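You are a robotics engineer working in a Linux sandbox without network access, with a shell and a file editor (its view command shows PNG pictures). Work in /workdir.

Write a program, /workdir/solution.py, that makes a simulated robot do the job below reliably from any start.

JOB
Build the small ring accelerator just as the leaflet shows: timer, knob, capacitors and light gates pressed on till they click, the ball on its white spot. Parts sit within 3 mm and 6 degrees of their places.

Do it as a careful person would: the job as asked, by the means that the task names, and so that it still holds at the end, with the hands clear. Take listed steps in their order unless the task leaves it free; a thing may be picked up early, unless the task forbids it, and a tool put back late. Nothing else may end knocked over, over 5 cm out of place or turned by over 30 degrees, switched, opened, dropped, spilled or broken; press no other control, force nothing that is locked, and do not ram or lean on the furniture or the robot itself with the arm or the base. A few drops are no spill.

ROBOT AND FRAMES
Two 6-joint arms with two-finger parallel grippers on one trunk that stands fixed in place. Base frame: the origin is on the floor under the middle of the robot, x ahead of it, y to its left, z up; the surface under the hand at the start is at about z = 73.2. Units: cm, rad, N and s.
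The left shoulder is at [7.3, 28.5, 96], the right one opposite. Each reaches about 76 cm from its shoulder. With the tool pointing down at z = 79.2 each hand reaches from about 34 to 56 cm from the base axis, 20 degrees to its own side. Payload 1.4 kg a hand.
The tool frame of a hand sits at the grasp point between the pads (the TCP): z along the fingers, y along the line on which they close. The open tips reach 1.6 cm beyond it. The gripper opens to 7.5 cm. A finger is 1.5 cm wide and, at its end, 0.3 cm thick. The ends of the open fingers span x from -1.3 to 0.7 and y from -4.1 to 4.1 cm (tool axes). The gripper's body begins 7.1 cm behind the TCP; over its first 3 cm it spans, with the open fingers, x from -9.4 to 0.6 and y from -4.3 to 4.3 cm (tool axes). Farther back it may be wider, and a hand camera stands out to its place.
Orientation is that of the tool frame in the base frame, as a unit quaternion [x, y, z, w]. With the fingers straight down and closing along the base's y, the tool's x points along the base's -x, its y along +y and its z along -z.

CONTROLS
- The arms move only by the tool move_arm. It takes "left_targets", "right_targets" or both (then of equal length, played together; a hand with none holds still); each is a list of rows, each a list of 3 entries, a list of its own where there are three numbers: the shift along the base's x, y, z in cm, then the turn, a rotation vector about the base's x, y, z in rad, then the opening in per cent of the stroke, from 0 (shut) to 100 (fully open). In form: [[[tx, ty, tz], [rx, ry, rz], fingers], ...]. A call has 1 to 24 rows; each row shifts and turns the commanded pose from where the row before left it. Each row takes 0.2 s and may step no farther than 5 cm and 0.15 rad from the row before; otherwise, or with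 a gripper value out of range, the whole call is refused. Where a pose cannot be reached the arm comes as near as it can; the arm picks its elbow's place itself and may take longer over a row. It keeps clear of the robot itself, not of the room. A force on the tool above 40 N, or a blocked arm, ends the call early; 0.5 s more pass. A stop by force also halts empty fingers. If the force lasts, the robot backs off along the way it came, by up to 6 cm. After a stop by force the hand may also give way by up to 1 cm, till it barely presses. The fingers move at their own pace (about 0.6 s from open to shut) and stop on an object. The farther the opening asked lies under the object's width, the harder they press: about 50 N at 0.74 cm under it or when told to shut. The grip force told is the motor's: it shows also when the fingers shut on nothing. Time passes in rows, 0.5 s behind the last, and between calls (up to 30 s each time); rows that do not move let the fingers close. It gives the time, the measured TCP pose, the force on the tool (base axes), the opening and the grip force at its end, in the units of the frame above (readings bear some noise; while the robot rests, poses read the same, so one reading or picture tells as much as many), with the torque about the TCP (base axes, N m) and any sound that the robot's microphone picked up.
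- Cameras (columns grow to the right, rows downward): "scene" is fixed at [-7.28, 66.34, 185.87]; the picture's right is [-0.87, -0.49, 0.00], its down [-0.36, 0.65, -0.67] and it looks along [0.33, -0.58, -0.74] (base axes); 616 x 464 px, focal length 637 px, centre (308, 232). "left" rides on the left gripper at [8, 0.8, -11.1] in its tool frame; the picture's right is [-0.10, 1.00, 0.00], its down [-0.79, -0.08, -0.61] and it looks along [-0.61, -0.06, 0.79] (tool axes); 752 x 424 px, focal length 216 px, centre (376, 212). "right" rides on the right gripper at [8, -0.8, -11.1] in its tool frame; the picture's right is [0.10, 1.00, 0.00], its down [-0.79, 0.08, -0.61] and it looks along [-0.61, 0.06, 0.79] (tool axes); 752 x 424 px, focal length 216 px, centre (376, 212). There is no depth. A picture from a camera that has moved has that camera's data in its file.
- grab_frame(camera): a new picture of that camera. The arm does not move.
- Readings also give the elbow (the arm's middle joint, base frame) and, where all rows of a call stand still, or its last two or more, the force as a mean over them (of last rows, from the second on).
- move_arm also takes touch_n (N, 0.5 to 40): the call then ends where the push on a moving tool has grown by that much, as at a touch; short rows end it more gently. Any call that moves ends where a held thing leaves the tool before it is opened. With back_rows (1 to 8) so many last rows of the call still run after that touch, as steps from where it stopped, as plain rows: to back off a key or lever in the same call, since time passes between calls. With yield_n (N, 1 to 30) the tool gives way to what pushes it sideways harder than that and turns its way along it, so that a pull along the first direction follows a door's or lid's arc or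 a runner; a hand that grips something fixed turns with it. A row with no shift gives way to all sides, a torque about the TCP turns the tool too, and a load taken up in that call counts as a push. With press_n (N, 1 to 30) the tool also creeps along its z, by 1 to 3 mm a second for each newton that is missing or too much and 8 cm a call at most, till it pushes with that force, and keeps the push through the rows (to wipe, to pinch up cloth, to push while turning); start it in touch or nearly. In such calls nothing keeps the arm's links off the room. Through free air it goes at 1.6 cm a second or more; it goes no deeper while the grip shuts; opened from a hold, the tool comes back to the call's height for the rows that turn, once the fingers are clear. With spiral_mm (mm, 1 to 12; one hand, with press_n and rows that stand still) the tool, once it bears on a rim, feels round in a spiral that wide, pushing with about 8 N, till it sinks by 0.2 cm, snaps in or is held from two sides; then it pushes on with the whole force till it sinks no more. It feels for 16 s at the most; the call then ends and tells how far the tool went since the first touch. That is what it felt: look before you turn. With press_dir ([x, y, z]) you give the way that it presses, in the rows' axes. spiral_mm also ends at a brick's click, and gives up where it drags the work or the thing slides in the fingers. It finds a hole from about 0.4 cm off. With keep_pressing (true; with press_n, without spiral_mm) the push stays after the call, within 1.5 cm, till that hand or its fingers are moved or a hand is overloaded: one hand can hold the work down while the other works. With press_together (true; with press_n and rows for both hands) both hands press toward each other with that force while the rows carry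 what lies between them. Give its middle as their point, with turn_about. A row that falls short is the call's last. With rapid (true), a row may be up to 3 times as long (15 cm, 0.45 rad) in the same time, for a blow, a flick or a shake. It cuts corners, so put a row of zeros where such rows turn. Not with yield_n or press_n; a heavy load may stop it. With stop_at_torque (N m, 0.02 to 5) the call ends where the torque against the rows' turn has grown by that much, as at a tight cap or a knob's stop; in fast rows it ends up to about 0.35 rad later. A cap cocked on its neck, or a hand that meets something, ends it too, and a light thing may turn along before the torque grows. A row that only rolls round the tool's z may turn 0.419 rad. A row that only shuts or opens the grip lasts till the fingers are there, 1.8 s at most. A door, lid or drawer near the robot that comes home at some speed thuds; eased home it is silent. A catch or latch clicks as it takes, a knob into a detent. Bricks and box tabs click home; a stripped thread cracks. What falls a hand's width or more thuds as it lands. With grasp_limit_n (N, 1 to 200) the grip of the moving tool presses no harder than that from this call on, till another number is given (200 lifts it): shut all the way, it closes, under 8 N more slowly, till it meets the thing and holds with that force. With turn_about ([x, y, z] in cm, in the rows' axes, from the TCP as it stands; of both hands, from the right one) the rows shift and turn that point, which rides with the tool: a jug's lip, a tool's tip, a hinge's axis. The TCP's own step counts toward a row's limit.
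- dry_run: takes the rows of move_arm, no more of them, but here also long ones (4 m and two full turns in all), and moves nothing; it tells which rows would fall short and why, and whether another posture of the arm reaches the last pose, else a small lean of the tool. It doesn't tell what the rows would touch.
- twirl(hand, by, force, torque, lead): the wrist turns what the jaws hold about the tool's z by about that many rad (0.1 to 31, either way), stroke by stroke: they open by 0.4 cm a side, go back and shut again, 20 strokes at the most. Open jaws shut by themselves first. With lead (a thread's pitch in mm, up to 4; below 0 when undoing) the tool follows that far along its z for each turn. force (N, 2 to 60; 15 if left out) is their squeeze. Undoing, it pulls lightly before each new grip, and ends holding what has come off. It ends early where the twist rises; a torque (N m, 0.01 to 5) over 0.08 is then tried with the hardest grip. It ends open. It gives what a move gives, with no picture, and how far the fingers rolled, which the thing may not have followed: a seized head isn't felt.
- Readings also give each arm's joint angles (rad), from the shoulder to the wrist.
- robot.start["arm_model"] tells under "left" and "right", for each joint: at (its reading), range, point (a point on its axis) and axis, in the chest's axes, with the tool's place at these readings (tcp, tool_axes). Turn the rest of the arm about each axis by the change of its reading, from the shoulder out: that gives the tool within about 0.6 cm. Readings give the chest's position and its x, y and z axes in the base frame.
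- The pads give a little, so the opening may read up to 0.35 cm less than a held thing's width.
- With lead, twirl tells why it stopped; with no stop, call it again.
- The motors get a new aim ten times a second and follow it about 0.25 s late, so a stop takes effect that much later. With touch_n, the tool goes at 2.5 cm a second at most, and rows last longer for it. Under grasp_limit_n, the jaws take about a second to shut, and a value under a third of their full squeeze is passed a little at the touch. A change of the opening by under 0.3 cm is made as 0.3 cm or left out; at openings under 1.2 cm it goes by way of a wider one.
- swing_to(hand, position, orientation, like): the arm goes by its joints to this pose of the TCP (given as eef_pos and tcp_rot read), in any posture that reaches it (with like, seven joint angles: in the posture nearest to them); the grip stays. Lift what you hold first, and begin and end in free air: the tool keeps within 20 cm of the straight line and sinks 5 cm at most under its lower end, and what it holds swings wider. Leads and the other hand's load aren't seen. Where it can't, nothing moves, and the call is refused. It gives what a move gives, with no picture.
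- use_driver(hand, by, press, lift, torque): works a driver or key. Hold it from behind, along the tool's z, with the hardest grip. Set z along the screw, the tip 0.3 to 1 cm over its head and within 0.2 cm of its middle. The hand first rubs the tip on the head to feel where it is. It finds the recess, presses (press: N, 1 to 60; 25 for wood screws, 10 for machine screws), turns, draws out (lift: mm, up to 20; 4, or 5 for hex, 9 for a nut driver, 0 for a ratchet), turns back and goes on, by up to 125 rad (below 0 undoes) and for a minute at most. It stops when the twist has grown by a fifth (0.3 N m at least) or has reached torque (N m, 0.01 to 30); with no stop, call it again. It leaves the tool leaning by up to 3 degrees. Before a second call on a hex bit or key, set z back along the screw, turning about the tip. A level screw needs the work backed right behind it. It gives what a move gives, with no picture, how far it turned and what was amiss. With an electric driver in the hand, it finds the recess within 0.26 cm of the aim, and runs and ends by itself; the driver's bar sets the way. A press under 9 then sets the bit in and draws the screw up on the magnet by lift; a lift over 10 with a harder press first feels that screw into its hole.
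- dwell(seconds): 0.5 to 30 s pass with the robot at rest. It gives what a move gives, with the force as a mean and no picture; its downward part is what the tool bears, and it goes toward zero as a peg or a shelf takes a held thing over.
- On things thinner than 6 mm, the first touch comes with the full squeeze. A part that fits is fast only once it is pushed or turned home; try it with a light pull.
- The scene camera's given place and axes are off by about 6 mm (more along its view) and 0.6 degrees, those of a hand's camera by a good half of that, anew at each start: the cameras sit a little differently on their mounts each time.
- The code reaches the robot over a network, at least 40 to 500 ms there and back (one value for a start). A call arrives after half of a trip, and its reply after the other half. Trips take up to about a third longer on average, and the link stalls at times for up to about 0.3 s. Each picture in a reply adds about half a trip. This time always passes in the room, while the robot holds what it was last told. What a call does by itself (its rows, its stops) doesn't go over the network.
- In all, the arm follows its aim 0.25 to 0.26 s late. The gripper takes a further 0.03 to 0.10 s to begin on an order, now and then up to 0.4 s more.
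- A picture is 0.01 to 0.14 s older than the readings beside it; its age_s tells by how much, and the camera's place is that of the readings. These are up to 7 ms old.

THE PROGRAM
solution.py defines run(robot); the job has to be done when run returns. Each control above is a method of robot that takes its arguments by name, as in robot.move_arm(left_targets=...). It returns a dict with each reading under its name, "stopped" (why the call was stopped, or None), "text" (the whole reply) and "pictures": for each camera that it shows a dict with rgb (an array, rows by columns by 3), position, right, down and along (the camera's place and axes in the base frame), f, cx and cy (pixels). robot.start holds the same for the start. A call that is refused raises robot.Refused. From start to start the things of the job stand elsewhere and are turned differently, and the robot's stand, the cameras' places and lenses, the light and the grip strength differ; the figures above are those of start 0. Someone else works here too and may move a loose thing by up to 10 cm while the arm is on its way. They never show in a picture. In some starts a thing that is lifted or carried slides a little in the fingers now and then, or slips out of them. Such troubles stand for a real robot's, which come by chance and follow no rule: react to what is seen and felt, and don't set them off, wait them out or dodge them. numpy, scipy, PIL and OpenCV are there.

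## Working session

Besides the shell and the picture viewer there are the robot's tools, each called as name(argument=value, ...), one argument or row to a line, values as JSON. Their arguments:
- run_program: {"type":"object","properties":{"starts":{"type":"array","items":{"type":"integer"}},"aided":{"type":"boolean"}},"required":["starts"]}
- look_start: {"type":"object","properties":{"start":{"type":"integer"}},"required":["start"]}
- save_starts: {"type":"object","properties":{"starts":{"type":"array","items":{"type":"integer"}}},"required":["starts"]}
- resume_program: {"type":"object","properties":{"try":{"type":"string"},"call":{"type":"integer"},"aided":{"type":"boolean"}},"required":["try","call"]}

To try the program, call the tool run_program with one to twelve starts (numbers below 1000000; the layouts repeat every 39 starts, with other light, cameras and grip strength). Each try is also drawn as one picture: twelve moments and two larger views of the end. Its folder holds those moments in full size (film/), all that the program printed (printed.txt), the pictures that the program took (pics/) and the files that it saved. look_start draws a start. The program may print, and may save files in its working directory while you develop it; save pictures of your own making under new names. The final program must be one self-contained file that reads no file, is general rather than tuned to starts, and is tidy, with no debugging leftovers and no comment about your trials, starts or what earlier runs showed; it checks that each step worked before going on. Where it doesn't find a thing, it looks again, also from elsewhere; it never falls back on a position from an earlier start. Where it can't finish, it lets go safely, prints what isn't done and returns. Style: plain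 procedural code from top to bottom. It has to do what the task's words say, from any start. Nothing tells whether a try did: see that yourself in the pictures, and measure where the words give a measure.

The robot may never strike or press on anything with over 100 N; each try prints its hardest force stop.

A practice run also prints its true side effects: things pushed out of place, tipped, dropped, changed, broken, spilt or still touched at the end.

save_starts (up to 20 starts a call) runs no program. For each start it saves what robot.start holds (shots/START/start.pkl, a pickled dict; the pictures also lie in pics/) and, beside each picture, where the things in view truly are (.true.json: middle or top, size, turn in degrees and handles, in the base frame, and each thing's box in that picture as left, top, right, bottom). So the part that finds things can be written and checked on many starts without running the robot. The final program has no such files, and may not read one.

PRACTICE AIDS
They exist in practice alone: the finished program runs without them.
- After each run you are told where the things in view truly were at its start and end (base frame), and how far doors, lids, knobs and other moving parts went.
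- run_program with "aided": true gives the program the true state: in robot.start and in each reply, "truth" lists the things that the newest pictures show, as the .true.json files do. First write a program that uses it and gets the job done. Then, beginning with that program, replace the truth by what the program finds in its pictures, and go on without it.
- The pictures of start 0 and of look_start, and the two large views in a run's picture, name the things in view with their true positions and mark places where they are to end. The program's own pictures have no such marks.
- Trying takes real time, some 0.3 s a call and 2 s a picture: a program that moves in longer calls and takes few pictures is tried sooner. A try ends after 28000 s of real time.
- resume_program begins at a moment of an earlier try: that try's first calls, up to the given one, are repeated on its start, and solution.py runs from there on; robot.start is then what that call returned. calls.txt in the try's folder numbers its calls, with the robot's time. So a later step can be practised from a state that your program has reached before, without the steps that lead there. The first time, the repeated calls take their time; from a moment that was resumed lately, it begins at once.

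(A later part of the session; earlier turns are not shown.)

run_program(
  starts=[147,150,137,170,138,119,153,120,124,127],
)

```text
start 147: the program ran to its end; ended at 1805 s after 983 calls; force stops 0; side effects: none; picture: runs/031_start147/film.png
truly, at the start (base frame, cm): ring board middle [44.9, 0.5, 74.7], turned -92.0 degrees; track curve middle [32.1, 28.9, 74.5], turned 18.0 degrees; track curve middle [41.3, 30.5, 74.5], turned -2.0 degrees; track curve middle [51.0, 32.4, 74.5], turned 10.0 degrees; track curve middle [63.5, 30.2, 74.5], turned 29.0 degrees; orange coil stage middle [49.1, -31.7, 75.6], turned 1.0 degrees; blue coil stage middle [37.0, -37.1, 75.6], turned 169.0 degrees; lock clip middle [37.2, 42.6, 74.9], turned -107.0 degrees; lock clip middle [31.6, 44.0, 74.9], turned -46.0 degrees; lock clip middle [49.3, 48.5, 74.9], turned -157.0 degrees; lock clip middle [55.0, 48.5, 74.9], turned -135.0 degrees; lock clip middle [31.5, 50.4, 74.9], turned 40.0 degrees; lock clip middle [61.1, 47.0, 74.9], turned 163.0 degrees; light gate middle [44.9, -25.2, 73.9], turned -9.0 degrees; light gate middle [64.0, -9.9, 73.9], turned 28.0 degrees; film capacitor middle [48.7, -49.7, 74.3], turned -90.0 degrees
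truly, at the end (base frame, cm): ring board middle [44.9, 0.5, 74.7], turned -92.0 degrees; track curve middle [50.3, 10.3, 75.6], turned 43.0 degrees; track curve middle [40.3, 10.7, 75.6], turned 133.0 degrees; track curve middle [39.5, -9.3, 75.6], turned -137.0 degrees; track curve middle [49.5, -9.6, 75.6], turned -47.0 degrees; orange coil stage middle [36.3, 0.9, 76.7], turned -92.0 degrees; blue coil stage middle [53.6, 0.2, 76.7], turned 88.0 degrees; lock clip middle [34.1, -4.1, 76.6], turned -92.0 degrees; lock clip middle [45.6, 16.2, 76.6], turned -2.0 degrees; lock clip middle [34.5, 6.0, 76.6], turned 88.0 degrees; lock clip middle [55.9, 5.1, 76.6], turned -92.0 degrees; lock clip middle [55.4, -4.8, 76.6], turned -92.0 degrees; lock clip middle [44.3, -15.1, 76.6], turned 178.0 degrees; light gate middle [37.1, 4.3, 78.3], turned -92.0 degrees; light gate middle [29.7, -16.5, 74.6], turned -168.0 degrees; film capacitor middle [45.3, 8.1, 76.0], turned -92.0 degrees
Taking up the timer afresh: the arm has not arrived: stopped in row 5 (right hand): the held thing left the tool; the commanded pose is now the measured one.
Taking up the light gate afresh: the arm has not arrived: stopped in row 23 (right hand): the held thing left the tool; the commanded pose is now the measured one.
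Taking up the light gate afresh: the grasp does not suit the part as it lies.
Taking up the light gate afresh: no grasp suits the part.
Taking up the light gate afresh: no grasp suits the part.
Taking up the light gate afresh: no grasp suits the part.
Taking up the light gate afresh: no grasp suits the part.
Taking up the light gate afresh: no grasp suits the part.
Taking up the light gate afresh: no grasp suits the part.
Taking up the light gate afresh: no grasp suits the part.
Taking up the light gate afresh: no grasp suits the part.
Taking up the light gate afresh: no grasp suits the part.
Taking up the light gate afresh: no grasp suits the part.
Taking up the light gate afresh: no grasp suits the part.
Taking up the light gate afresh: no grasp suits the part.
Taking up the light gate afresh: no grasp suits the part.
Taking up the light gate afresh: no grasp suits the part.
Taking up the light gate afresh: no grasp suits the part.
Taking up the light gate afresh: no grasp suits the part.
Taking up the light gate afresh: no grasp suits the part.
Taking up the light gate afresh: no grasp suits the part.
Taking up the light gate afresh: no grasp suits the part.
Taking up the light gate afresh: no grasp suits the part.
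Taking up the light gate afresh: no grasp suits the part.
Taking up the light gate afresh: no grasp suits the part.
Taking up the light gate afresh: no grasp suits the part.
Taking up the light gate afresh: no grasp suits the part.
Taking up the light gate afresh: no grasp suits the part.
Taking up the light gate afresh: no grasp suits the part.
Taking up the light gate afresh: no grasp suits the part.
Not built in: light gate, ball

start 150: the program ran to its end; ended at 1292 s after 974 calls; force stops 0; side effects: none; picture: runs/031_start150/film.png
truly, at the start (base frame, cm): ring board middle [37.1, -29.6, 74.7], turned 87.0 degrees; track curve middle [42.7, 17.7, 74.5], turned 2.0 degrees; track curve middle [30.4, 1.2, 74.5], turned -15.0 degrees; track curve middle [43.9, -1.7, 74.5], turned -14.0 degrees; track curve middle [53.2, 2.4, 74.5], turned -3.0 degrees; orange coil stage middle [26.9, -56.8, 75.6], turned -101.0 degrees; blue coil stage middle [36.7, -68.7, 75.6], turned 22.0 degrees; lock clip middle [29.3, 12.5, 74.9], turned 156.0 degrees; lock clip middle [35.2, 19.4, 74.9], turned -23.0 degrees; lock clip middle [54.2, 20.9, 74.8], turned 176.0 degrees; lock clip middle [22.5, 6.4, 74.9], turned -102.0 degrees; lock clip middle [60.1, 17.8, 74.9], turned 3.0 degrees; lock clip middle [61.0, 2.0, 74.8], turned 109.0 degrees; light gate middle [56.6, -49.0, 73.9], turned -134.0 degrees; light gate middle [51.0, -58.1, 73.9], turned -140.0 degrees; film capacitor middle [43.4, -77.4, 74.3], turned -111.0 degrees
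truly, at the end (base frame, cm): ring board middle [37.1, -29.6, 74.7], turned 87.0 degrees; track curve middle [32.7, -19.4, 75.6], turned 132.0 degrees; track curve middle [41.5, -39.8, 75.6], turned -48.0 degrees; track curve middle [31.6, -39.2, 75.6], turned -138.0 degrees; track curve middle [42.7, -19.9, 75.6], turned 42.0 degrees; orange coil stage middle [45.8, -30.0, 76.7], turned 87.0 degrees; blue coil stage middle [28.5, -29.1, 76.7], turned -94.0 degrees; lock clip middle [48.1, -25.1, 76.6], turned -93.0 degrees; lock clip middle [38.0, -13.9, 76.6], turned -3.0 degrees; lock clip middle [47.5, -35.2, 76.6], turned 87.0 degrees; lock clip middle [26.1, -33.9, 76.6], turned -94.0 degrees; lock clip middle [26.7, -23.9, 76.6], turned -93.0 degrees; lock clip middle [36.3, -45.3, 76.6], turned -4.0 degrees; light gate middle [44.9, -33.4, 78.3], turned 87.0 degrees; light gate middle [29.4, -25.8, 78.3], turned -93.0 degrees; film capacitor middle [37.6, -22.0, 76.0], turned 87.0 degrees
Taking up the capacitor afresh: the grasp does not suit the part as it lies.
Taking up the timer afresh: the grasp does not suit the part as it lies.
The accelerator is built.

start 137: the program ran to its end; ended at 1281 s after 909 calls; force stops 0; side effects: none; picture: runs/031_start137/film.png
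truly, at the start (base frame, cm): ring board middle [34.6, -29.0, 74.7], turned 97.0 degrees; track curve middle [22.5, -0.3, 74.5], turned 10.0 degrees; track curve middle [31.4, 1.1, 74.5], turned -3.0 degrees; track curve middle [39.0, 1.8, 74.5], turned 2.0 degrees; track curve middle [49.7, 3.9, 74.5], turned 3.0 degrees; orange coil stage middle [38.9, -58.9, 75.6], turned -82.0 degrees; blue coil stage middle [22.7, -56.0, 75.6], turned -70.0 degrees; lock clip middle [20.7, 14.6, 74.9], turned 143.0 degrees; lock clip middle [47.7, 17.5, 74.9], turned -104.0 degrees; lock clip middle [35.9, 14.5, 74.9], turned 149.0 degrees; lock clip middle [30.1, 15.9, 74.9], turned -50.0 degrees; lock clip middle [58.3, 7.7, 74.7], turned -49.0 degrees; lock clip middle [53.4, 21.3, 74.8], turned 162.0 degrees; running ball middle [45.4, -76.4, 73.9], turned -148.0 degrees; light gate middle [36.2, -77.6, 73.9], turned -131.0 degrees; light gate middle [54.6, -65.9, 73.9], turned 84.0 degrees
truly, at the end (base frame, cm): ring board middle [34.6, -29.0, 74.7], turned 97.0 degrees; track curve middle [40.8, -38.4, 75.6], turned -38.0 degrees; track curve middle [30.9, -39.5, 75.6], turned -128.0 degrees; track curve middle [28.5, -19.8, 75.6], turned 142.0 degrees; track curve middle [38.4, -18.5, 75.6], turned 52.0 degrees; orange coil stage middle [43.2, -28.1, 76.7], turned 97.0 degrees; blue coil stage middle [26.0, -30.1, 76.7], turned -83.0 degrees; lock clip middle [36.5, -44.6, 76.6], turned 6.0 degrees; lock clip middle [45.8, -32.7, 76.6], turned 97.0 degrees; lock clip middle [32.7, -13.5, 76.6], turned 7.0 degrees; lock clip middle [44.7, -22.8, 76.6], turned -83.0 degrees; lock clip middle [23.4, -25.4, 76.6], turned 96.0 degrees; light gate middle [43.0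, -31.5, 78.3], turned -82.0 degrees; light gate middle [26.2, -26.6, 78.3], turned 96.0 degrees; film capacitor middle [33.7, -21.5, 76.0], turned -84.0 degrees; film capacitor middle [35.5, -36.6, 76.0], turned 97.0 degrees
Taking up the capacitor afresh: the part does not show between the fingers.
Taking up the orange coil afresh: the part has left the fingers.
Taking up the orange coil afresh: the grasp does not suit the part as it lies.
Taking up the orange coil afresh: no grasp suits the part.
Taking up the track curve afresh: the arm has not arrived: stopped in row 8 (left hand): the held thing left the tool; the commanded pose is now the measured one.
The accelerator is built.

start 170: the program ran to its end; ended at 1242 s after 984 calls; force stops 0; side effects: none; picture: runs/031_start170/film.png
truly, at the start (base frame, cm): ring board middle [38.0, -26.5, 74.7], turned -90.0 degrees; track curve middle [27.9, 3.1, 74.5], turned -6.0 degrees; track curve middle [36.7, 3.5, 74.5], turned -2.0 degrees; track curve middle [44.6, 0.5, 74.5], turned 2.0 degrees; track curve middle [54.9, 4.0, 74.5], turned 2.0 degrees; orange coil stage middle [38.7, -54.7, 75.6], turned -77.0 degrees; blue coil stage middle [28.8, -52.4, 75.6], turned -86.0 degrees; lock clip middle [24.0, 14.9, 74.9], turned -3.0 degrees; lock clip middle [41.2, 15.0, 74.9], turned -146.0 degrees; lock clip middle [57.4, 26.7, 74.7], turned 78.0 degrees; lock clip middle [63.3, 4.3, 74.7], turned -33.0 degrees; lock clip middle [63.7, -1.2, 74.7], turned -106.0 degrees; lock clip middle [48.0, 19.0, 74.9], turned 4.0 degrees; running ball middle [47.6, -80.1, 73.7], turned -104.0 degrees; light gate middle [40.2, -73.8, 73.9], turned 54.0 degrees; light gate middle [57.8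, -64.7, 73.9], turned 148.0 degrees
truly, at the end (base frame, cm): ring board middle [38.0, -26.5, 74.7], turned -90.0 degrees; track curve middle [43.0, -16.5, 75.6], turned 45.0 degrees; track curve middle [33.0, -36.5, 75.6], turned -135.0 degrees; track curve middle [43.0, -36.5, 75.6], turned -45.0 degrees; track curve middle [33.1, -16.5, 75.6], turned 135.0 degrees; orange coil stage middle [29.4, -26.5, 76.7], turned -90.0 degrees; blue coil stage middle [46.7, -26.6, 76.7], turned 91.0 degrees; lock clip middle [48.8, -21.5, 76.6], turned 90.0 degrees; lock clip middle [38.1, -10.9, 76.6], turned 180.0 degrees; lock clip middle [27.4, -21.5, 76.6], turned -89.0 degrees; lock clip middle [27.3, -31.5, 76.6], turned -90.0 degrees; lock clip middle [38.0, -42.2, 76.6], turned 180.0 degrees; lock clip middle [48.8, -31.5, 76.6], turned 90.0 degrees; running ball middle [30.0, -30.1, 76.9], turned -80.0 degrees; light gate middle [46.1, -30.0, 78.3], turned -90.0 degrees; light gate middle [30.0, -23.1, 78.3], turned 90.0 degrees
Taking up the capacitor afresh: the arm has not arrived: stopped in row 9 (right hand): the held thing left the tool; the commanded pose is now the measured one.
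Taking up the blue coil afresh: the arm has not arrived: stopped in row 7 (right hand): the held thing left the tool; the commanded pose is now the measured one.
Taking up the track curve afresh: the part does not show between the fingers.
Taking up the track curve afresh: the grasp does not suit the part as it lies.
The accelerator is built.

start 138: the program ran to its end; ended at 1398 s after 947 calls; force stops 1, the hardest at 45 N; side effects: none; picture: runs/031_start138/film.png
truly, at the start (base frame, cm): ring board middle [38.4, -33.8, 74.7], turned -91.0 degrees; track curve middle [21.6, -5.1, 74.5], turned 158.0 degrees; track curve middle [31.0, -6.3, 74.5], turned 1.0 degrees; track curve middle [44.3, 1.4, 74.5], turned 12.0 degrees; track curve middle [55.3, -2.7, 74.5], turned 1.0 degrees; orange coil stage middle [39.0, -63.5, 75.6], turned -177.0 degrees; blue coil stage middle [23.3, -59.0, 75.6], turned 76.0 degrees; lock clip middle [33.8, 14.6, 74.9], turned 124.0 degrees; lock clip middle [39.4, 16.7, 74.8], turned 71.0 degrees; lock clip middle [42.1, -11.1, 74.9], turned 157.0 degrees; lock clip middle [52.2, 15.4, 74.9], turned -50.0 degrees; lock clip middle [35.9, 6.5, 74.9], turned 113.0 degrees; lock clip middle [25.8, 9.0, 74.9], turned 6.0 degrees; running ball middle [57.7, -74.5, 73.7], turned -59.0 degrees; light gate middle [26.5, -73.8, 73.9], turned -29.0 degrees; light gate middle [29.8, -80.3, 73.9], turned -105.0 degrees
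truly, at the end (base frame, cm): ring board middle [38.4, -33.9, 74.7], turned -91.0 degrees; track curve middle [43.4, -23.9, 75.6], turned 44.0 degrees; track curve middle [43.3, -43.9, 75.6], turned -46.0 degrees; track curve middle [33.5, -23.8, 75.6], turned 134.0 degrees; track curve middle [33.3, -43.9, 75.6], turned -136.0 degrees; orange coil stage middle [29.7, -33.7, 76.7], turned -90.0 degrees; blue coil stage middle [47.0, -34.0, 76.7], turned 90.0 degrees; lock clip middle [49.1, -29.0, 76.6], turned -90.0 degrees; lock clip middle [27.7, -28.8, 76.6], turned -90.0 degrees; lock clip middle [38.6, -18.2, 76.6], turned 0.0 degrees; lock clip middle [49.0, -39.0, 76.6], turned -91.0 degrees; lock clip middle [27.6, -38.7, 76.6], turned 88.0 degrees; lock clip middle [38.3, -49.6, 76.6], turned 179.0 degrees; light gate middle [30.4, -30.3, 78.3], turned 90.0 degrees; light gate middle [46.3, -37.4, 78.3], turned -90.0 degrees; film capacitor middle [38.4, -26.3, 76.0], turned 90.0 degrees
Taking up the timer afresh: the part does not go onto its place.
The accelerator is built.

start 119: the program ran to its end; ended at 1445 s after 996 calls; force stops 0; side effects: none; picture: runs/031_start119/film.png
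truly, at the start (base frame, cm): ring board middle [41.9, -13.5, 74.7], turned 179.0 degrees; track curve middle [28.1, 10.1, 74.5], turned -172.0 degrees; track curve middle [37.4, 12.5, 74.5], turned 2.0 degrees; track curve middle [45.3, 15.3, 74.5], turned 1.0 degrees; track curve middle [52.9, 14.1, 74.5], turned 2.0 degrees; orange coil stage middle [35.8, -44.8, 75.6], turned -103.0 degrees; blue coil stage middle [52.3, -33.0, 75.6], turned -155.0 degrees; lock clip middle [23.9, 22.9, 74.9], turned -100.0 degrees; lock clip middle [61.6, 29.4, 74.8], turned 53.0 degrees; lock clip middle [63.2, 8.5, 74.7], turned 102.0 degrees; lock clip middle [46.8, 29.5, 74.9], turned 148.0 degrees; lock clip middle [35.2, 28.0, 74.9], turned 11.0 degrees; lock clip middle [26.9, 30.4, 74.9], turned 174.0 degrees; light gate middle [29.2, -33.1, 73.9], turned -68.0 degrees; light gate middle [31.5, -63.4, 73.9], turned 72.0 degrees; film capacitor middle [39.3, -58.1, 74.3], turned 70.0 degrees
truly, at the end (base frame, cm): ring board middle [41.9, -13.5, 74.7], turned 179.0 degrees; track curve middle [31.8, -18.4, 75.6], turned -136.0 degrees; track curve middle [31.9, -8.4, 75.6], turned 134.0 degrees; track curve middle [52.0, -8.7, 75.6], turned 44.0 degrees; track curve middle [51.8, -18.7, 75.6], turned -46.0 degrees; orange coil stage middle [42.1, -4.9, 76.7], turned 179.0 degrees; blue coil stage middle [41.7, -22.2, 76.7], turned 0.0 degrees; lock clip middle [26.2, -13.3, 76.6], turned -90.0 degrees; lock clip middle [57.6, -13.8, 76.6], turned -91.0 degrees; lock clip middle [37.0, -2.8, 76.6], turned -1.0 degrees; lock clip middle [46.7, -24.3, 76.6], turned 178.0 degrees; lock clip middle [47.1, -2.9, 76.6], turned -1.0 degrees; lock clip middle [36.7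, -24.2, 76.6], turned -1.0 degrees; light gate middle [38.3, -21.5, 78.3], turned -1.0 degrees; light gate middle [45.4, -5.6, 78.3], turned -1.0 degrees; film capacitor middle [34.3, -13.4, 76.0], turned -1.0 degrees
Taking up the ball afresh: the arm has not arrived: stopped in row 11 (right hand): the held thing left the tool; the commanded pose is now the measured one.
Taking up the ball afresh: the grasp does not suit the part as it lies.
The accelerator is built.

start 153: the program ran to its end; ended at 1103 s after 872 calls; force stops 0; side effects: none; picture: runs/031_start153/film.png
truly, at the start (base frame, cm): ring board middle [37.3, -19.6, 74.7], turned -86.0 degrees; track curve middle [20.7, 9.2, 74.5], turned 5.0 degrees; track curve middle [29.7, 12.5, 74.5], turned -6.0 degrees; track curve middle [39.2, 13.1, 74.5], turned 6.0 degrees; track curve middle [52.9, 13.3, 74.5], turned -47.0 degrees; orange coil stage middle [23.7, -49.9, 75.6], turned -77.0 degrees; blue coil stage middle [46.7, -47.8, 75.6], turned -93.0 degrees; lock clip middle [30.9, 31.9, 74.7], turned 20.0 degrees; lock clip middle [19.4, -10.6, 74.9], turned 38.0 degrees; lock clip middle [21.0, 24.0, 74.9], turned -67.0 degrees; lock clip middle [26.6, 24.2, 74.9], turned -67.0 degrees; lock clip middle [55.2, 28.9, 74.9], turned 34.0 degrees; lock clip middle [36.4, 33.8, 74.7], turned -84.0 degrees; running ball middle [57.2, -49.8, 73.7], turned -175.0 degrees; light gate middle [55.9, -56.1, 73.9], turned 2.0 degrees; light gate middle [41.1, -62.4, 73.9], turned 99.0 degrees
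truly, at the end (base frame, cm): ring board middle [37.3, -19.5, 74.7], turned -86.0 degrees; track curve middle [43.0, -29.2, 75.6], turned -41.0 degrees; track curve middle [31.6, -9.9, 75.6], turned 139.0 degrees; track curve middle [41.6, -9.2, 75.6], turned 49.0 degrees; track curve middle [32.9, -29.9, 75.6], turned -131.0 degrees; orange coil stage middle [28.6, -20.1, 76.7], turned -86.0 degrees; blue coil stage middle [45.9, -18.9, 76.7], turned 94.0 degrees; lock clip middle [47.6, -13.8, 76.6], turned 94.0 degrees; lock clip middle [26.9, -25.2, 76.6], turned -86.0 degrees; lock clip middle [38.4, -35.2, 76.6], turned -176.0 degrees; lock clip middle [36.2, -3.9, 76.6], turned -176.0 degrees; lock clip middle [26.3, -15.3, 76.6], turned -86.0 degrees; lock clip middle [48.3, -23.8, 76.6], turned 94.0 degrees; light gate middle [45.5, -22.4, 78.3], turned -86.0 degrees; light gate middle [29.1, -16.6, 78.3], turned 94.0 degrees; film capacitor middle [36.8, -12.0, 76.0], turned -86.0 degrees
The accelerator is built.

start 120: the program ran to its end; ended at 1128 s after 880 calls; force stops 0; side effects: none; picture: runs/031_start120/film.png
truly, at the start (base frame, cm): ring board middle [39.0, -23.2, 74.7], turned -94.0 degrees; track curve middle [28.8, 8.0, 74.5], turned -1.0 degrees; track curve middle [36.3, 5.5, 74.5], turned -2.0 degrees; track curve middle [44.9, 7.1, 74.5], turned -12.0 degrees; track curve middle [56.5, 7.7, 74.5], turned 177.0 degrees; orange coil stage middle [27.4, -68.0, 75.6], turned 69.0 degrees; blue coil stage middle [32.3, -47.8, 75.6], turned 0.0 degrees; lock clip middle [47.9, 20.3, 74.9], turned 88.0 degrees; lock clip middle [30.0, 21.1, 74.9], turned -5.0 degrees; lock clip middle [25.4, 27.3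, 74.7], turned 168.0 degrees; lock clip middle [22.6, -0.1, 74.9], turned 88.0 degrees; lock clip middle [46.1, 26.4, 74.8], turned -148.0 degrees; lock clip middle [64.2, 25.2, 74.7], turned 82.0 degrees; running ball middle [47.6, -53.1, 73.9], turned 107.0 degrees; light gate middle [49.9, -60.9, 73.9], turned -69.0 degrees; light gate middle [45.3, -70.6, 73.9], turned 142.0 degrees
truly, at the end (base frame, cm): ring board middle [39.0, -23.2, 74.7], turned -94.0 degrees; track curve middle [44.7, -13.6, 75.6], turned 41.0 degrees; track curve middle [43.3, -33.5, 75.6], turned -49.0 degrees; track curve middle [34.7, -12.9, 75.6], turned 131.0 degrees; track curve middle [33.3, -32.8, 75.6], turned -139.0 degrees; orange coil stage middle [30.3, -22.6, 76.7], turned -94.0 degrees; blue coil stage middle [47.7, -23.8, 76.7], turned 86.0 degrees; lock clip middle [40.0, -7.5, 76.6], turned -4.0 degrees; lock clip middle [37.9, -38.8, 76.6], turned -4.0 degrees; lock clip middle [49.3, -28.9, 76.6], turned 86.0 degrees; lock clip middle [28.0, -27.4, 76.6], turned 86.0 degrees; lock clip middle [28.6, -17.5, 76.6], turned 86.0 degrees; lock clip middle [50.0, -19.0, 76.6], turned -95.0 degrees; light gate middle [31.2, -19.2, 78.3], turned 86.0 degrees; light gate middle [46.7, -27.1, 78.3], turned -94.0 degrees; film capacitor middle [38.4, -30.8, 76.0], turned -94.0 degrees
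Taking up the track curve afresh: the arm has not arrived: stopped in row 4 (left hand): the held thing left the tool; the commanded pose is now the measured one.
The accelerator is built.

start 124: the program ran to its end; ended at 1180 s after 910 calls; force stops 0; side effects: none; picture: runs/031_start124/film.png
truly, at the start (base frame, cm): ring board middle [40.9, -23.8, 74.7], turned -94.0 degrees; track curve middle [26.8, 6.2, 74.5], turned -8.0 degrees; track curve middle [35.1, 8.7, 74.5], turned 4.0 degrees; track curve middle [43.6, 5.0, 74.5], turned -2.0 degrees; track curve middle [57.9, 2.9, 74.5], turned -75.0 degrees; orange coil stage middle [41.4, -53.4, 75.6], turned -16.0 degrees; blue coil stage middle [28.2, -50.0, 75.6], turned -83.0 degrees; lock clip middle [61.6, 19.4, 74.8], turned -98.0 degrees; lock clip middle [27.6, 22.5, 74.9], turned 67.0 degrees; lock clip middle [46.0, 28.9, 74.7], turned 114.0 degrees; lock clip middle [47.2, 16.5, 74.9], turned -93.0 degrees; lock clip middle [51.0, 16.5, 74.9], turned -75.0 degrees; lock clip middle [50.9, 22.9, 74.9], turned 113.0 degrees; running ball middle [37.9, -61.4, 73.9], turned 128.0 degrees; light gate middle [53.7, -58.9, 73.9], turned -49.0 degrees; light gate middle [61.9, -59.4, 73.8], turned -30.0 degrees
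truly, at the end (base frame, cm): ring board middle [40.9, -23.8, 74.7], turned -94.0 degrees; track curve middle [35.2, -33.4, 75.6], turned -139.0 degrees; track curve middle [46.7, -14.2, 75.6], turned 41.0 degrees; track curve middle [36.7, -13.4, 75.6], turned 130.0 degrees; track curve middle [45.1, -34.1, 75.6], turned -49.0 degrees; orange coil stage middle [32.3, -23.1, 76.7], turned -94.0 degrees; blue coil stage middle [49.6, -24.5, 76.7], turned 86.0 degrees; lock clip middle [29.9, -27.9, 76.6], turned 86.0 degrees; lock clip middle [52.0, -19.6, 76.6], turned 86.0 degrees; lock clip middle [51.2, -29.6, 76.6], turned -94.0 degrees; lock clip middle [30.7, -18.0, 76.6], turned 86.0 degrees; lock clip middle [42.1, -8.2, 76.6], turned 176.0 degrees; lock clip middle [39.8, -39.4, 76.6], turned -5.0 degrees; light gate middle [33.2, -19.8, 78.3], turned 86.0 degrees; light gate middle [48.6, -27.8, 78.3], turned -93.0 degrees; film capacitor middle [41.5, -16.2, 76.0], turned -94.0 degrees
The accelerator is built.

start 127: the program ran to its end; ended at 1380 s after 882 calls; force stops 0; side effects: none; picture: runs/031_start127/film.png
truly, at the start (base frame, cm): ring board middle [35.8, -23.7, 74.7], turned -92.0 degrees; track curve middle [23.3, 6.0, 74.5], turned 0.0 degrees; track curve middle [31.9, 5.2, 74.5], turned -3.0 degrees; track curve middle [41.9, 4.1, 74.5], turned 4.0 degrees; track curve middle [49.9, 24.9, 74.5], turned -148.0 degrees; orange coil stage middle [23.4, -69.0, 75.6], turned 3.0 degrees; blue coil stage middle [24.0, -50.8, 75.6], turned -55.0 degrees; lock clip middle [38.8, 26.7, 74.8], turned 119.0 degrees; lock clip middle [48.6, 10.0, 74.9], turned -47.0 degrees; lock clip middle [18.9, -12.0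, 74.9], turned 119.0 degrees; lock clip middle [56.1, 2.5, 74.8], turned 157.0 degrees; lock clip middle [35.5, 16.7, 74.9], turned -109.0 degrees; lock clip middle [54.3, -4.6, 74.9], turned 170.0 degrees; running ball middle [17.0, -63.0, 73.9], turned -17.0 degrees; light gate middle [52.9, -39.9, 73.9], turned -139.0 degrees; light gate middle [48.4, -72.5, 73.9], turned 176.0 degrees
truly, at the end (base frame, cm): ring board middle [35.8, -23.7, 74.7], turned -92.0 degrees; track curve middle [40.5, -33.9, 75.6], turned -47.0 degrees; track curve middle [30.5, -33.5, 75.6], turned -137.0 degrees; track curve middle [31.1, -13.6, 75.6], turned 133.0 degrees; track curve middle [41.1, -13.9, 75.6], turned 43.0 degrees; orange coil stage middle [27.1, -23.4, 76.7], turned -91.0 degrees; blue coil stage middle [44.4, -24.0, 76.7], turned 89.0 degrees; lock clip middle [46.4, -29.1, 76.6], turned 89.0 degrees; lock clip middle [25.2, -18.4, 76.6], turned -91.0 degrees; lock clip middle [36.3, -8.0, 76.6], turned 178.0 degrees; lock clip middle [25.0, -28.4, 76.6], turned 88.0 degrees; lock clip middle [46.6, -19.0, 76.6], turned -91.0 degrees; lock clip middle [35.3, -39.4, 76.6], turned 178.0 degrees; running ball middle [27.7, -27.1, 76.9], turned -42.0 degrees; light gate middle [27.9, -20.1, 78.3], turned 89.0 degrees; light gate middle [43.7, -27.4, 78.3], turned 89.0 degrees
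Taking up the blue coil afresh: the arm has not arrived: stopped in row 11 (right hand): the held thing left the tool; the commanded pose is now the measured one.
Taking up the track curve afresh: the arm has not arrived: stopped in row 6 (left hand): the held thing left the tool; the commanded pose is now the measured one.
Taking up the light gate afresh: the arm has not arrived: stopped in row 12 (left hand): the held thing left the tool; the commanded pose is now the measured one.
The accelerator is built.
```

```bash
cd /workdir; ls runs/031_start147 | head; ls runs/031_start147/pics | tail -130 | tr '\n' ' '; cat dev/chk.py; cat dev/ps.py; head -c 600 runs/031_start147/printed.txt
```

```text
calls.txt
film
film.png
pics
printed.txt
solution.py
600_left.json 600_left.png 604_left.json 604_left.png 607_left.json 607_left.png 610_left.json 610_left.png 638_left.json 638_left.png 640_left.json 640_left.png 644_left.json 644_left.png 647_left.json 647_left.png 650_left.json 650_left.png 663_left.json 663_left.png 665_left.json 665_left.png 671_left.json 671_left.png 674_left.json 674_left.png 678_left.json 678_left.png 695_left.json 695_left.png 697_left.json 697_left.png 701_left.json 701_left.png 705_left.json 705_left.png 711_left.json 711_left.png 728_left.json 728_left.png 730_left.json 730_left.png 735_left.json 735_left.png 738_left.json 738_left.png 753_right.json 753_right.png 757_right.json 757_right.png 760_right.json 760_right.png 763_right.json 763_right.png 782_right.json 782_right.png 785_left.json 785_left.png 789_left.json 789_left.png 793_left.json 793_left.png 797_left.json 797_left.png 812_left.json 812_left.png 816_left.json 816_left.png 835_left.json 835_left.png 838_right.json 838_right.png 842_right.json 842_right.png 845_right.json 845_right.png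 860_right.json 860_right.png 864_right.json 864_right.png 870_right.json 870_right.png 872_right.json 872_right.png 876_right.json 876_right.png 880_right.json 880_right.png 895_right.json 895_right.png 899_right.json 899_right.png 903_right.json 903_right.png 909_right.json 909_right.png 929_left.json 929_left.png 936_right.json 936_right.png 940_right.json 940_right.png 944_right.json 944_right.png 948_right.json 948_right.png 952_right.json 952_right.png 957_right.json 957_right.png 961_right.json 961_right.png 965_right.json 965_right.png 969_right.json 969_right.png 973_right.json 973_right.png 977_right.json 977_right.png 982_right.json 982_right.png 986_right.json 986_right.png 990_right.json 990_right.png 994_right.json 994_right.png 998_right.json 998_right.png from off import *
K={'film capacitor':CAPACITOR,'timer module':TIMER,'timer knob':KNOB,'orange coil stage':ORANGE_COIL,'blue coil stage':BLUE_COIL,'track curve':CURVE,'lock clip':CLIP,'light gate':GATE,'running ball':BALL}
for d in sorted(glob.glob('/workdir/runs/%s_start*'%sys.argv[1])):
    n,s=int(d.split('/')[-1][:3]),int(d.split('start')[-1]); L=log(n,s); last={}; B=None
    for e in L[-250:]:
        T=e.get('truth') or []
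        for t in T:
            if t['name']=='ring board': B=shift(*t['centre'][:2])@turn('z',t['yaw']*DEG)
        if B is None or e['call']!='grab_frame': continue
        for t in T:
            k=K.get(t['name'])
            if not k: continue
            c=np.concatenate(k.shape.solids); mid=(c.min(0)+c.max(0))/2*[1,1,0]*(k in (ORANGE_COIL,BLUE_COIL,CURVE))
            p=carry(inverse(B),[t['centre']])[0]
            ds=[norm(carry(pl,[mid])[0,:2]-p[:2]) if k is not BALL else norm(p[:2]-[3.6,-8]) for pl in k.places]; i=int(np.argmin(ds))
            if ds[i]<2: last[k.name,i]=(ds[i],p[2],t.get('tilt',0))
    by={}
    for (k,i),v in last.items(): by.setdefault(k,[]).append(v)
    print(s,len(last),' '.join(f"{k.split()[-1][:3]}:{10*max(x[0] for x in v):.1f}/{max(x[1] for x in v):.1f}/{max(x[2] for x in v):.0f}" for k,v in sorted(by.items())))
# ps.py run start first count [step] [crop] : sheet of the program's own pictures
import sys,glob,cv2,json,numpy as np
d=f'/workdir/runs/{int(sys.argv[1]):03d}_start{sys.argv[2]}/pics'
fs=sorted(glob.glob(d+'/*.png'),key=lambda f:int(f.split('/')[-1].split('_')[0]))
num=lambda f:int(f.split('/')[-1].split('_')[0])
if ',' in sys.argv[3]: fs=[f for f in fs if num(f) in map(int,sys.argv[3].strip(',').split(','))]
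else: fs=[f for f in fs if num(f)>=int(sys.argv[3])][::int(sys.argv[5]) if len(sys.argv)>5 else 1][:int(sys.argv[4])]
ims=[]; n=3 if len(fs)>4 else 2
for f in fs:
    im=cv2.imread(f)[::-1,::-1].copy(); j=json.load(open(f[:-3]+'json'))
    if n==3: im=cv2.resize(im,None,fx=.66,fy=.66,interpolation=cv2.INTER_AREA)
    cv2.putText(im,f"{num(f)} {np.round(j['position']).astype(int)}",(4,16),0,.5,(0,255,255),1); ims.append(im)
while len(ims)%n: ims.append(ims[0]*0)
cv2.imwrite('/workdir/v/a.png',np.vstack([np.hstack(ims[i:i+n]) for i in range(0,len(ims),n)]))
Taking up the timer afresh: the arm has not arrived: stopped in row 5 (right hand): the held thing left the tool; the commanded pose is now the measured one.
Taking up the light gate afresh: the arm has not arrived: stopped in row 23 (right hand): the held thing left the tool; the commanded pose is now the measured one.
Taking up the light gate afresh: the grasp does not suit the part as it lies.
Taking up the light gate afresh: no grasp suits the part.
Taking up the light gate afresh: no grasp suits the part.
Taking up the light gate afresh: no grasp suits the part.
Taking up the light gate a
```

View /workdir/runs/031_start147/film.png

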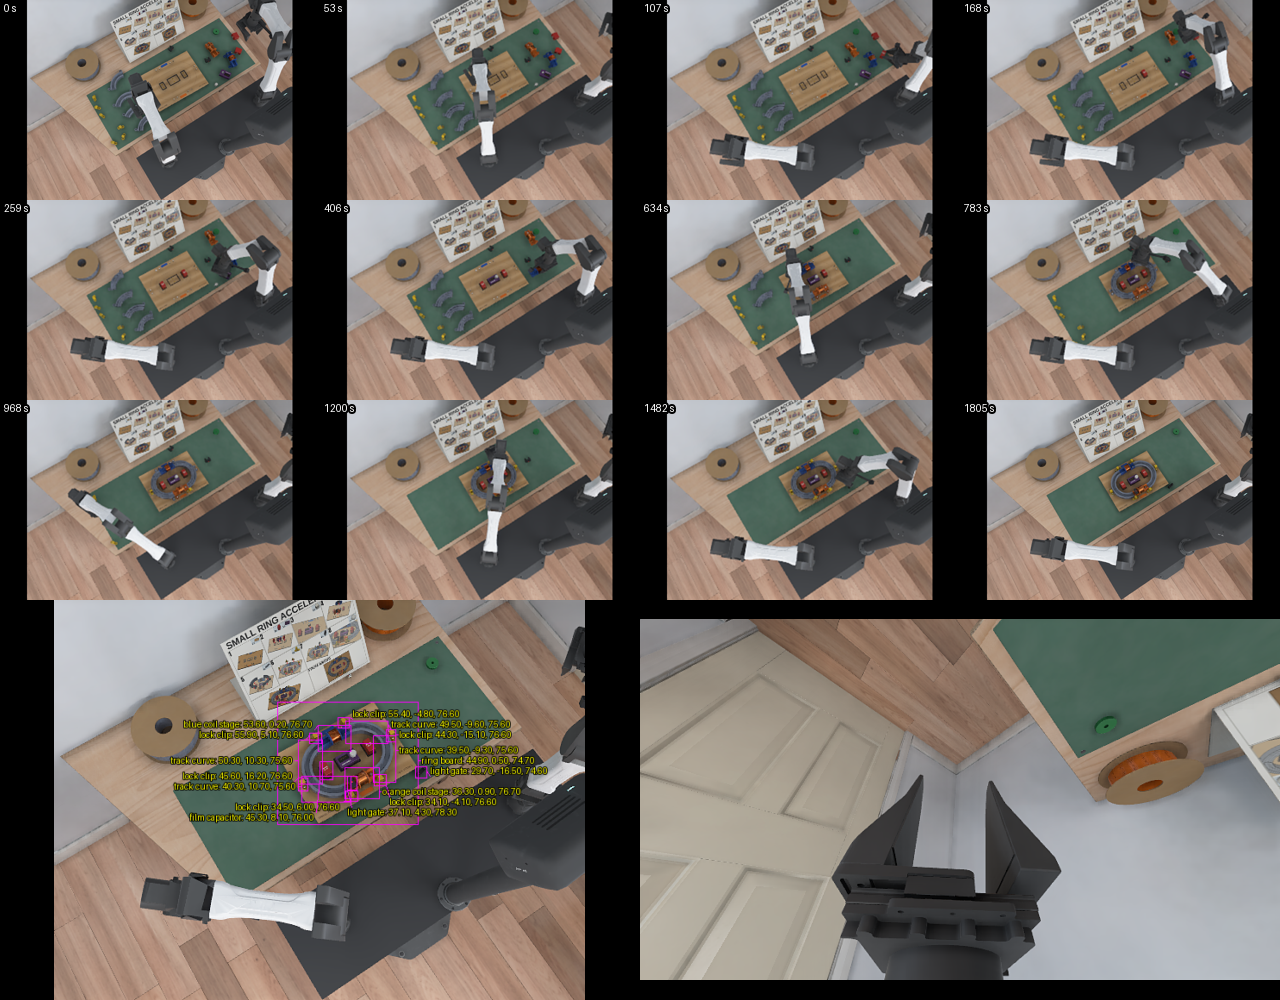

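```bash
cd /workdir; python dev/ps.py 31 147 860,864,870,872,876,880; grep -n "" runs/031_start147/calls.txt | sed -n '835,900p' | cut -c1-170
```

```text
835:835 1331.7 s move_arm
836:836 1332.7 s move_arm
837:837 1333.8 s move_arm
838:838 1334.1 s grab_frame
839:839 1336.1 s move_arm
840:840 1339.6 s move_arm
841:841 1339.9 s grab_frame
842:842 1341.6 s move_arm
843:843 1342.7 s move_arm
844:844 1343.8 s move_arm
845:845 1344.8 s move_arm
846:846 1345.8 s move_arm
847:847 1346.2 s grab_frame
848:848 1347.8 s move_arm
849:849 1348.9 s move_arm
850:850 1350.0 s move_arm
851:851 1351.0 s move_arm
852:852 1352.0 s move_arm
853:853 1353.1 s move_arm
854:854 1354.3 s move_arm
855:855 1355.5 s move_arm
856:856 1356.8 s move_arm
857:857 1358.0 s move_arm
858:858 1359.2 s move_arm
859:859 1361.4 s move_arm
860:860 1362.8 s move_arm
861:861 1363.8 s move_arm
862:862 1365.1 s move_arm
863:863 1366.1 s move_arm
864:864 1375.0 s move_arm
865:865 1380.7 s move_arm
866:866 1381.7 s move_arm
867:867 1382.0 s grab_frame
868:868 1384.0 s dwell
869:869 1385.4 s dwell
870:870 1402.2 s move_arm
871:871 1403.3 s move_arm
872:872 1406.8 s move_arm
873:873 1407.1 s grab_frame
874:874 1408.9 s dwell
875:875 1410.3 s dwell
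876:876 1420.8 s move_arm
877:877 1421.1 s grab_frame
878:878 1423.0 s dwell
879:879 1424.4 s dwell
880:880 1437.2 s move_arm
881:881 1437.6 s grab_frame
882:882 1439.5 s dwell
883:883 1440.8 s dwell
884:884 1452.6 s move_arm
885:885 1453.0 s grab_frame
886:886 1454.8 s dwell
887:887 1456.2 s dwell
888:888 1466.8 s move_arm
889:889 1467.1 s grab_frame
890:890 1469.0 s dwell
891:891 1470.4 s dwell
892:892 1482.3 s move_arm
893:893 1482.6 s grab_frame
894:894 1484.5 s dwell
895:895 1485.8 s dwell
896:896 1497.2 s move_arm
897:897 1497.5 s grab_frame
898:898 1499.4 s dwell
899:899 1500.7 s dwell
900:900 1511.8 s move_arm
```

View /workdir/v/a.png

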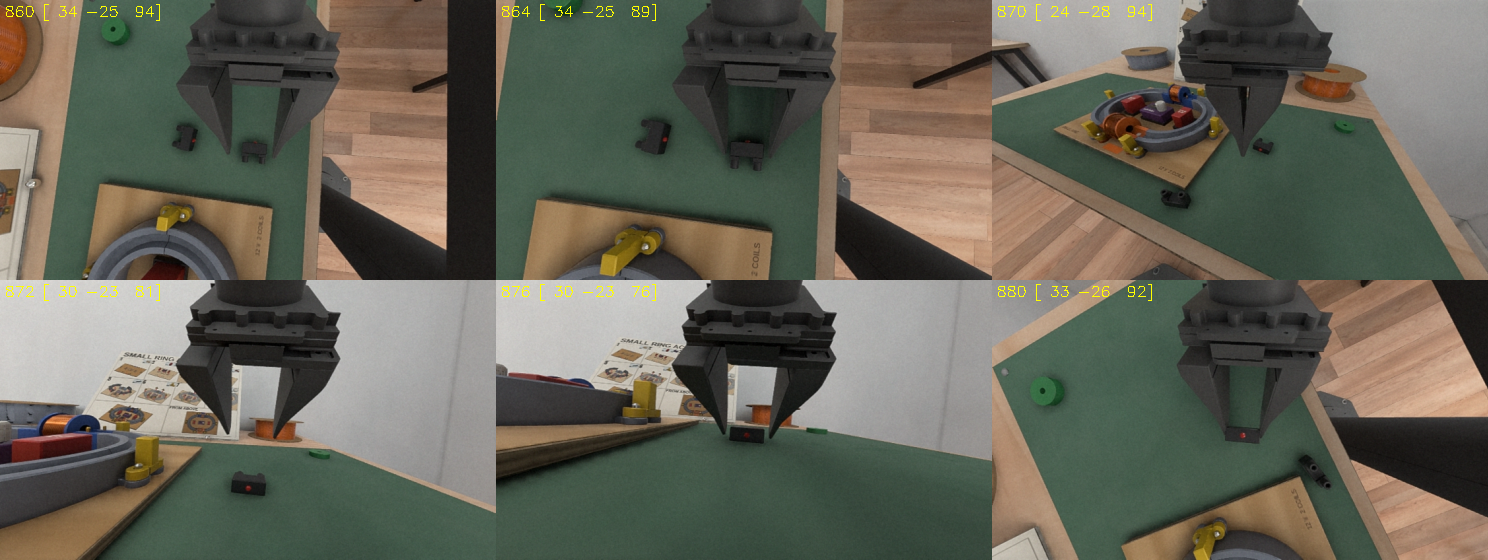

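```bash
cd /workdir; cat dev/off.py; cat dev/t_r.py; cat dev/x1.py | head -50; cat mk.sh; python dev/ps.py 31 147 895,899,909,936,940,944
```

```text
# offline access to logged tries
import sys, pickle, glob, os, numpy as np, cv2
sys.path.insert(0,'/workdir')
import solution as S
from solution import *
S.SHOW.on=False
def rundir(n,start=None): return sorted(glob.glob(f'/workdir/runs/{n:03d}_start{"*" if start is None else start}'))[0]
def log(n,start=None):
    out=[]
    with open(rundir(n,start)+'/log.pkl','rb') as f:
        while True:
            try: out.append(pickle.load(f))
            except EOFError: return out
def decode(p): return {**p,'rgb':cv2.imdecode(p['rgb'],1)}
def boot(L):
    st=dict(L[0]); st['pictures']={c:decode(p) for c,p in st['pictures'].items()}
    set_up(Record(start=st))
def views(L,final=True,only=None):
    """picture number -> view"""
    out={}; n=0; last=[e for e in L if 'state' in e][-1]['state']
    for i,e in enumerate(L[1:],1):
        if e['call']!='grab_frame':
            read_arms(e); continue
        n+=1; c=e['args']['camera']
        if c=='scene' or (only and n not in only): continue
        world.state=(last if final else e['state']).copy()
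        v=make_view(world.arms[c=='right'],decode(e['pictures'][c])); v.truth=e.get('truth'); v.n=n; v.call=i; v.state=world.state; out[n]=v
    return out
def rgb8(v): return (v.light.clip(0,1)**(1/2.2)*255).astype(np.uint8)
def sheet(ims,n,path='/workdir/v/a.png'):
    H=max(i.shape[0] for i in ims);W=max(i.shape[1] for i in ims)
    ims=[np.pad(i,((0,H-i.shape[0]),(0,W-i.shape[1]),(0,0))) for i in ims]
    while len(ims)%n: ims.append(ims[0]*0)
    cv2.imwrite(path,np.vstack([np.hstack(ims[i:i+n]) for i in range(0,len(ims),n)])[:,:,::-1])
def scat(x,y,lim,title='',c=None,n=300):
    im=np.full((n,n,3),255,np.uint8); P=lambda a,b:(int((a-lim[0])/(lim[1]-lim[0])*n),int(n-(b-lim[2])/(lim[3]-lim[2])*n))
    cv2.line(im,P(lim[0],0),P(lim[1],0),(170,)*3); cv2.line(im,P(0,lim[2]),P(0,lim[3]),(170,)*3); cv2.line(im,P(-999,-999),P(999,999),(210,)*3); cv2.rectangle(im,(0,0),(n-1,n-1),(0,0,0))
    for i,(a,b) in enumerate(zip(x,y)): cv2.circle(im,P(a,b),2,[(0,0,220),(220,0,0),(0,160,0),(0,0,0)][0 if c is None else int(c[i])],-1)
    cv2.putText(im,title,(4,14),0,.45,(0,0,0)); return im


def run(robot):
    CAP.time, CAP.troubles = 900, 6
    set_up_resume(robot, '/workdir/runs/020_start79/cp/0419.pkl')
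    build(CURVE)
    note("MISSING", [part.kind.name for part in world.parts if part.kind.places and part.place is None])
from off import *
def at(run,s,pic):
    L=log(run,s); n=0
    for i,e in enumerate(L):
        if e['call']=='grab_frame':
            n+=1
            if n==pic:
                S.load_world(None,e['world']); read_arms([x for x in L[:i] if x['call']!='grab_frame'][-1]); arm=world.arms[e['args']['camera']=='right']
                return make_view(arm,decode(e['pictures'][arm.name]))
if __name__=='__main__':
  for pic in (159,162,165,168):
    v=at(18,92,pic); p=[p for p in world.parts if p.kind is BALL][0]
    f=recheck(v,p,True); print(pic,f.match,f.score,f.pose[:3,3],p.pose[:3,3])
  for run,s,pic,kind,xy in ((18,91,24,CAPACITOR,(18,-32)),(18,94,37,CAPACITOR,(46,-28)),(18,94,140,CLIP,(66,55)),(18,86,54,BLUE_COIL,(18,-37)),(18,97,111,CLIP,(19,14)),(18,92,159,BALL,(47,-80))):
    at(run,s,pic); p=min([p for p in world.parts if p.kind is kind and p.pose is not None],key=lambda p:norm(p.pose[:2,3]-xy)); p.blame=0
    m=plan_move(p,free_places(kind))
    print(s,kind.name,m and (m.arm.name,m.width,m.play,round(m.cost,1),(p.pose@m.grasp)[:3,2],(p.pose@m.grasp)[:3,0],joints_for(m.arm,p.pose@m.grasp)[2].round(2),m.place is not None))
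#!/bin/bash
# mk.sh [extra files]: development build
cd /workdir; cat src/*.py "$@" dev/hooks.py > solution.py; python -m py_compile solution.py && wc -l solution.py
```

View /workdir/v/a.png

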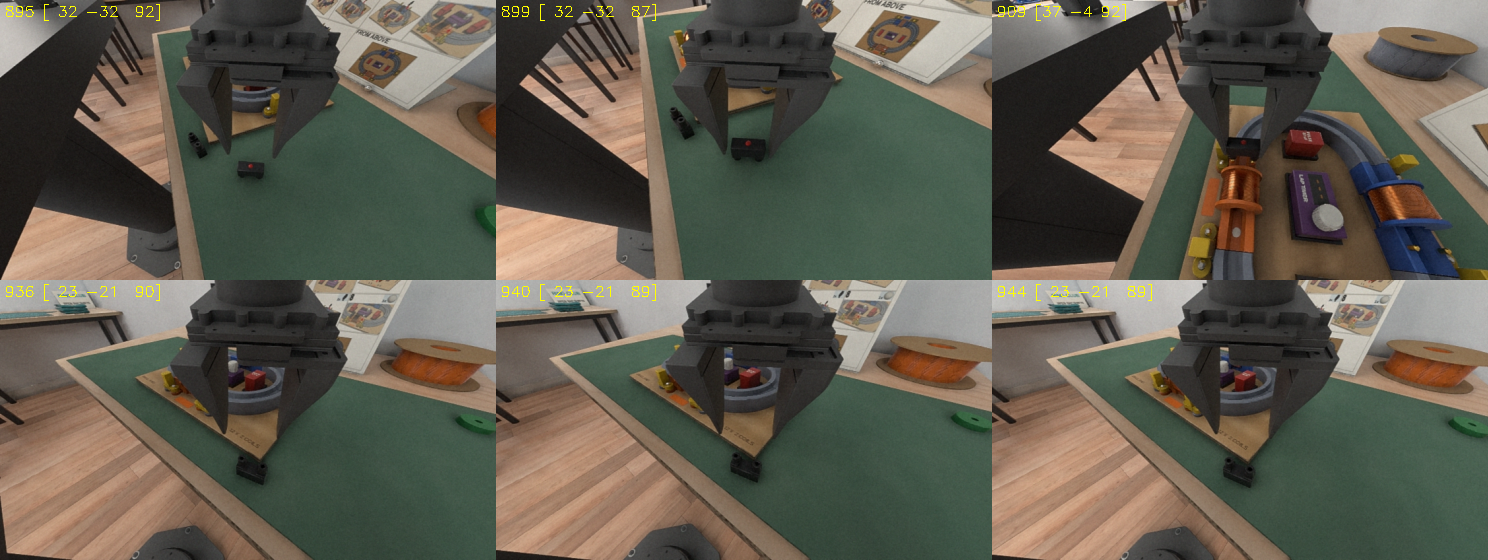

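```bash
cd /workdir; ./mk.sh dev/t_a.py; cat dev/t_a.py; ls -d runs/*_start30; cat dev/hooks.py | head -150
```

```text
2738 solution.py


def run(robot):
    CAP.time, CAP.troubles = 4000, 12
    set_up(robot)
    prepare()
    save_world()
    for kind in STEPS:
        needs = {"knob": [TIMER], "light gate": [BLUE_COIL, ORANGE_COIL], "ball": [ORANGE_COIL]}.get(kind.name, [])
        if time.time() - T0 < CAP.time and not any(loose(k) for k in needs): build(kind)
    finish()
    note("MISSING", [part.kind.name for part in world.parts if part.kind.places and part.place is None])
runs/023_start30
runs/025_start30
runs/026_start30
runs/027_start30
runs/028_start30
runs/030_start30


# ---- development hooks
import pickle, os, time, sys, traceback
np.set_printoptions(precision=2, suppress=True, linewidth=200)
LOG = []
T0 = time.time()
SHOW = Record(n=0, on=True, pic=0, call=0)
def note(*a):
    with open('notes.txt', 'a') as f: print(f"[{time.time()-T0:.0f}s c{SHOW.call} p{SHOW.pic}]", *[round(float(v), 2) if isinstance(v, (float, np.floating)) else v for v in a], file=f if SHOW.on else sys.stdout)
def overlay(view, items, screens=(), z=None, size=520):
    rgb = (view.light.clip(0, 1) ** (1 / 2.2) * 255).astype(np.uint8)
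    uvs = [visible_edges(view, s, T, screens).pixels for s, T in items]
    a = np.concatenate(uvs + [np.zeros((0, 2))])
    if not len(a): a = np.array([[0, 0], view.size])
    crop = np.r_[np.maximum(a.min(0) - 22, 0), np.minimum(a.max(0) + 22, view.size)].astype(int)
    z = z or min(6, size / max(crop[2:] - crop[:2]) if max(crop[2:] - crop[:2]) < 300 else 1.6)
    im = cv2.resize(rgb[crop[1]:crop[3], crop[0]:crop[2]], None, fx=z, fy=z, interpolation=cv2.INTER_CUBIC)
    for uv, col in zip(uvs, [(0, 255, 255), (255, 0, 255), (255, 255, 0)] * 9):
        for u, v in (uv - crop[:2] + .5) * z - .5: cv2.circle(im, (int(round(u * 16)), int(round(v * 16))), 12, col, -1, cv2.LINE_AA, 4)
    return im[::-1, ::-1].copy()
def show(tag, view, shape, fit, screens=()):
    if not SHOW.on or fit is None: return
    os.makedirs('show', exist_ok=True); SHOW.n += 1
    im = overlay(view, [(shape, fit.pose)], screens)
    cv2.putText(im, f"p{SHOW.pic} {tag} {fit.score:.2f}", (4, 16), 0, .5, (255, 255, 255), 1)
    cv2.imwrite(f'show/{SHOW.pic:03d}_{SHOW.n:04d}_{tag}.jpg', im[:, :, ::-1])
class Logged:
    def __init__(s, r):
        s.r = r; s.start = r.start; s.Refused = r.Refused; s.keep('start', {}, r.start)
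    def keep(s, name, kw, r):
        d = {k: r[k] for k in r.keys() if k != 'pictures'}; d['call'] = name; d['args'] = kw
        if r.get('pictures'):
            d['pictures'] = {c: {k: (cv2.imencode('.png', np.asarray(p[k]))[1] if k == 'rgb' else p[k]) for k in p.keys()} for c, p in r['pictures'].items()}
        if hasattr(world, 'state'): d['state'] = world.state.copy()
        if name == 'grab_frame': d['world'] = world_dict()
        with open('log.pkl', 'ab') as f: pickle.dump(d, f)
        if 'truth' in d: SHOW.truth = d['truth']
    def __getattr__(s, name):
        def call(**kw):
            SHOW.call += 1; SHOW.pic += name == 'grab_frame'
            r = getattr(s.r, name)(**kw); s.keep(name, kw, r)
            odd = [l for l in r['text'].split('\n') if l and not l.startswith(('left_', 'right_', 'chest', 'time', 'stops so far', 'right joints', 'left joints', 'head pan')) and 'as much as was asked' not in l]
            if odd and name != 'grab_frame': note('TEXT', odd)
            return r
        return call
_run = run
def run(robot):
    try: _run(Logged(robot))
    except Exception as e: note(traceback.format_exc()); print('CRASH', repr(e))
    import resource; note('END', 'cpu', time.process_time(), 'MB', resource.getrusage(resource.RUSAGE_SELF).ru_maxrss // 1024)
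def world_dict():
    d = {k: v for k, v in world.__dict__.items() if k not in ('robot', 'reply', 'built', 'fixed', 'parts', 'arms')}
    def place(p): return None if p.place is None else [q is p.place for q in p.kind.places].index(True)
    d['parts'] = [{**p.__dict__, 'kind': p.kind.name, 'place': place(p), 'blame': 0} for p in world.parts]
    d['arms'] = [{**a.__dict__, 'load': None if a.load is None else [p is a.load for p in world.parts].index(True)} for a in world.arms]
    d['SHOW'] = (SHOW.call, SHOW.pic)
    return d
def save_world():
    """a checkpoint to resume from"""
    os.makedirs('cp', exist_ok=True)
    pickle.dump(world_dict(), open(f'cp/{SHOW.call:04d}.pkl', 'wb')); note('CHECKPOINT', SHOW.call)
try: START = int(os.getcwd().split('_start')[-1])
except ValueError: START = 0
CAP = Record(time=1e9, troubles=3)
def checkpoint(kind):
    save_world()
    return time.time() - T0 > CAP.time or sum(p.failures for p in world.parts if p.kind is kind) >= CAP.troubles
def set_up_resume(robot, path):
    load_world(robot, path)
    read_arms(robot.start)
    for arm in world.arms: arm.aim = stated_tool(arm, arm.q)
def load_world(robot, path):
    d = pickle.load(open(path, 'rb')) if isinstance(path, str) else dict(path); SHOW.call, SHOW.pic = d.pop('SHOW')
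    world.__dict__.update(d); world.robot = robot
    world.parts = [Record(**p) for p in d['parts']]
    for p in world.parts:
        p.__dict__.setdefault('vain_pushes', []); p.__dict__.setdefault('doubted', []); p.__dict__.setdefault('misses', 0)
        p.kind = [k for k in BY_SIZE if k.name == p.kind][0]
        if p.place is not None: p.place = p.kind.places[p.place]
    world.arms = [Record(**a) for a in d['arms']]
    for a in world.arms:
        if a.load is not None: a.load = world.parts[a.load]
    world.fixed = fixed_relief()
    world.built = joined([(BARE_BOARD, shift())] + [(p.kind.shape, p.place) for p in world.parts if p.place is not None])
```

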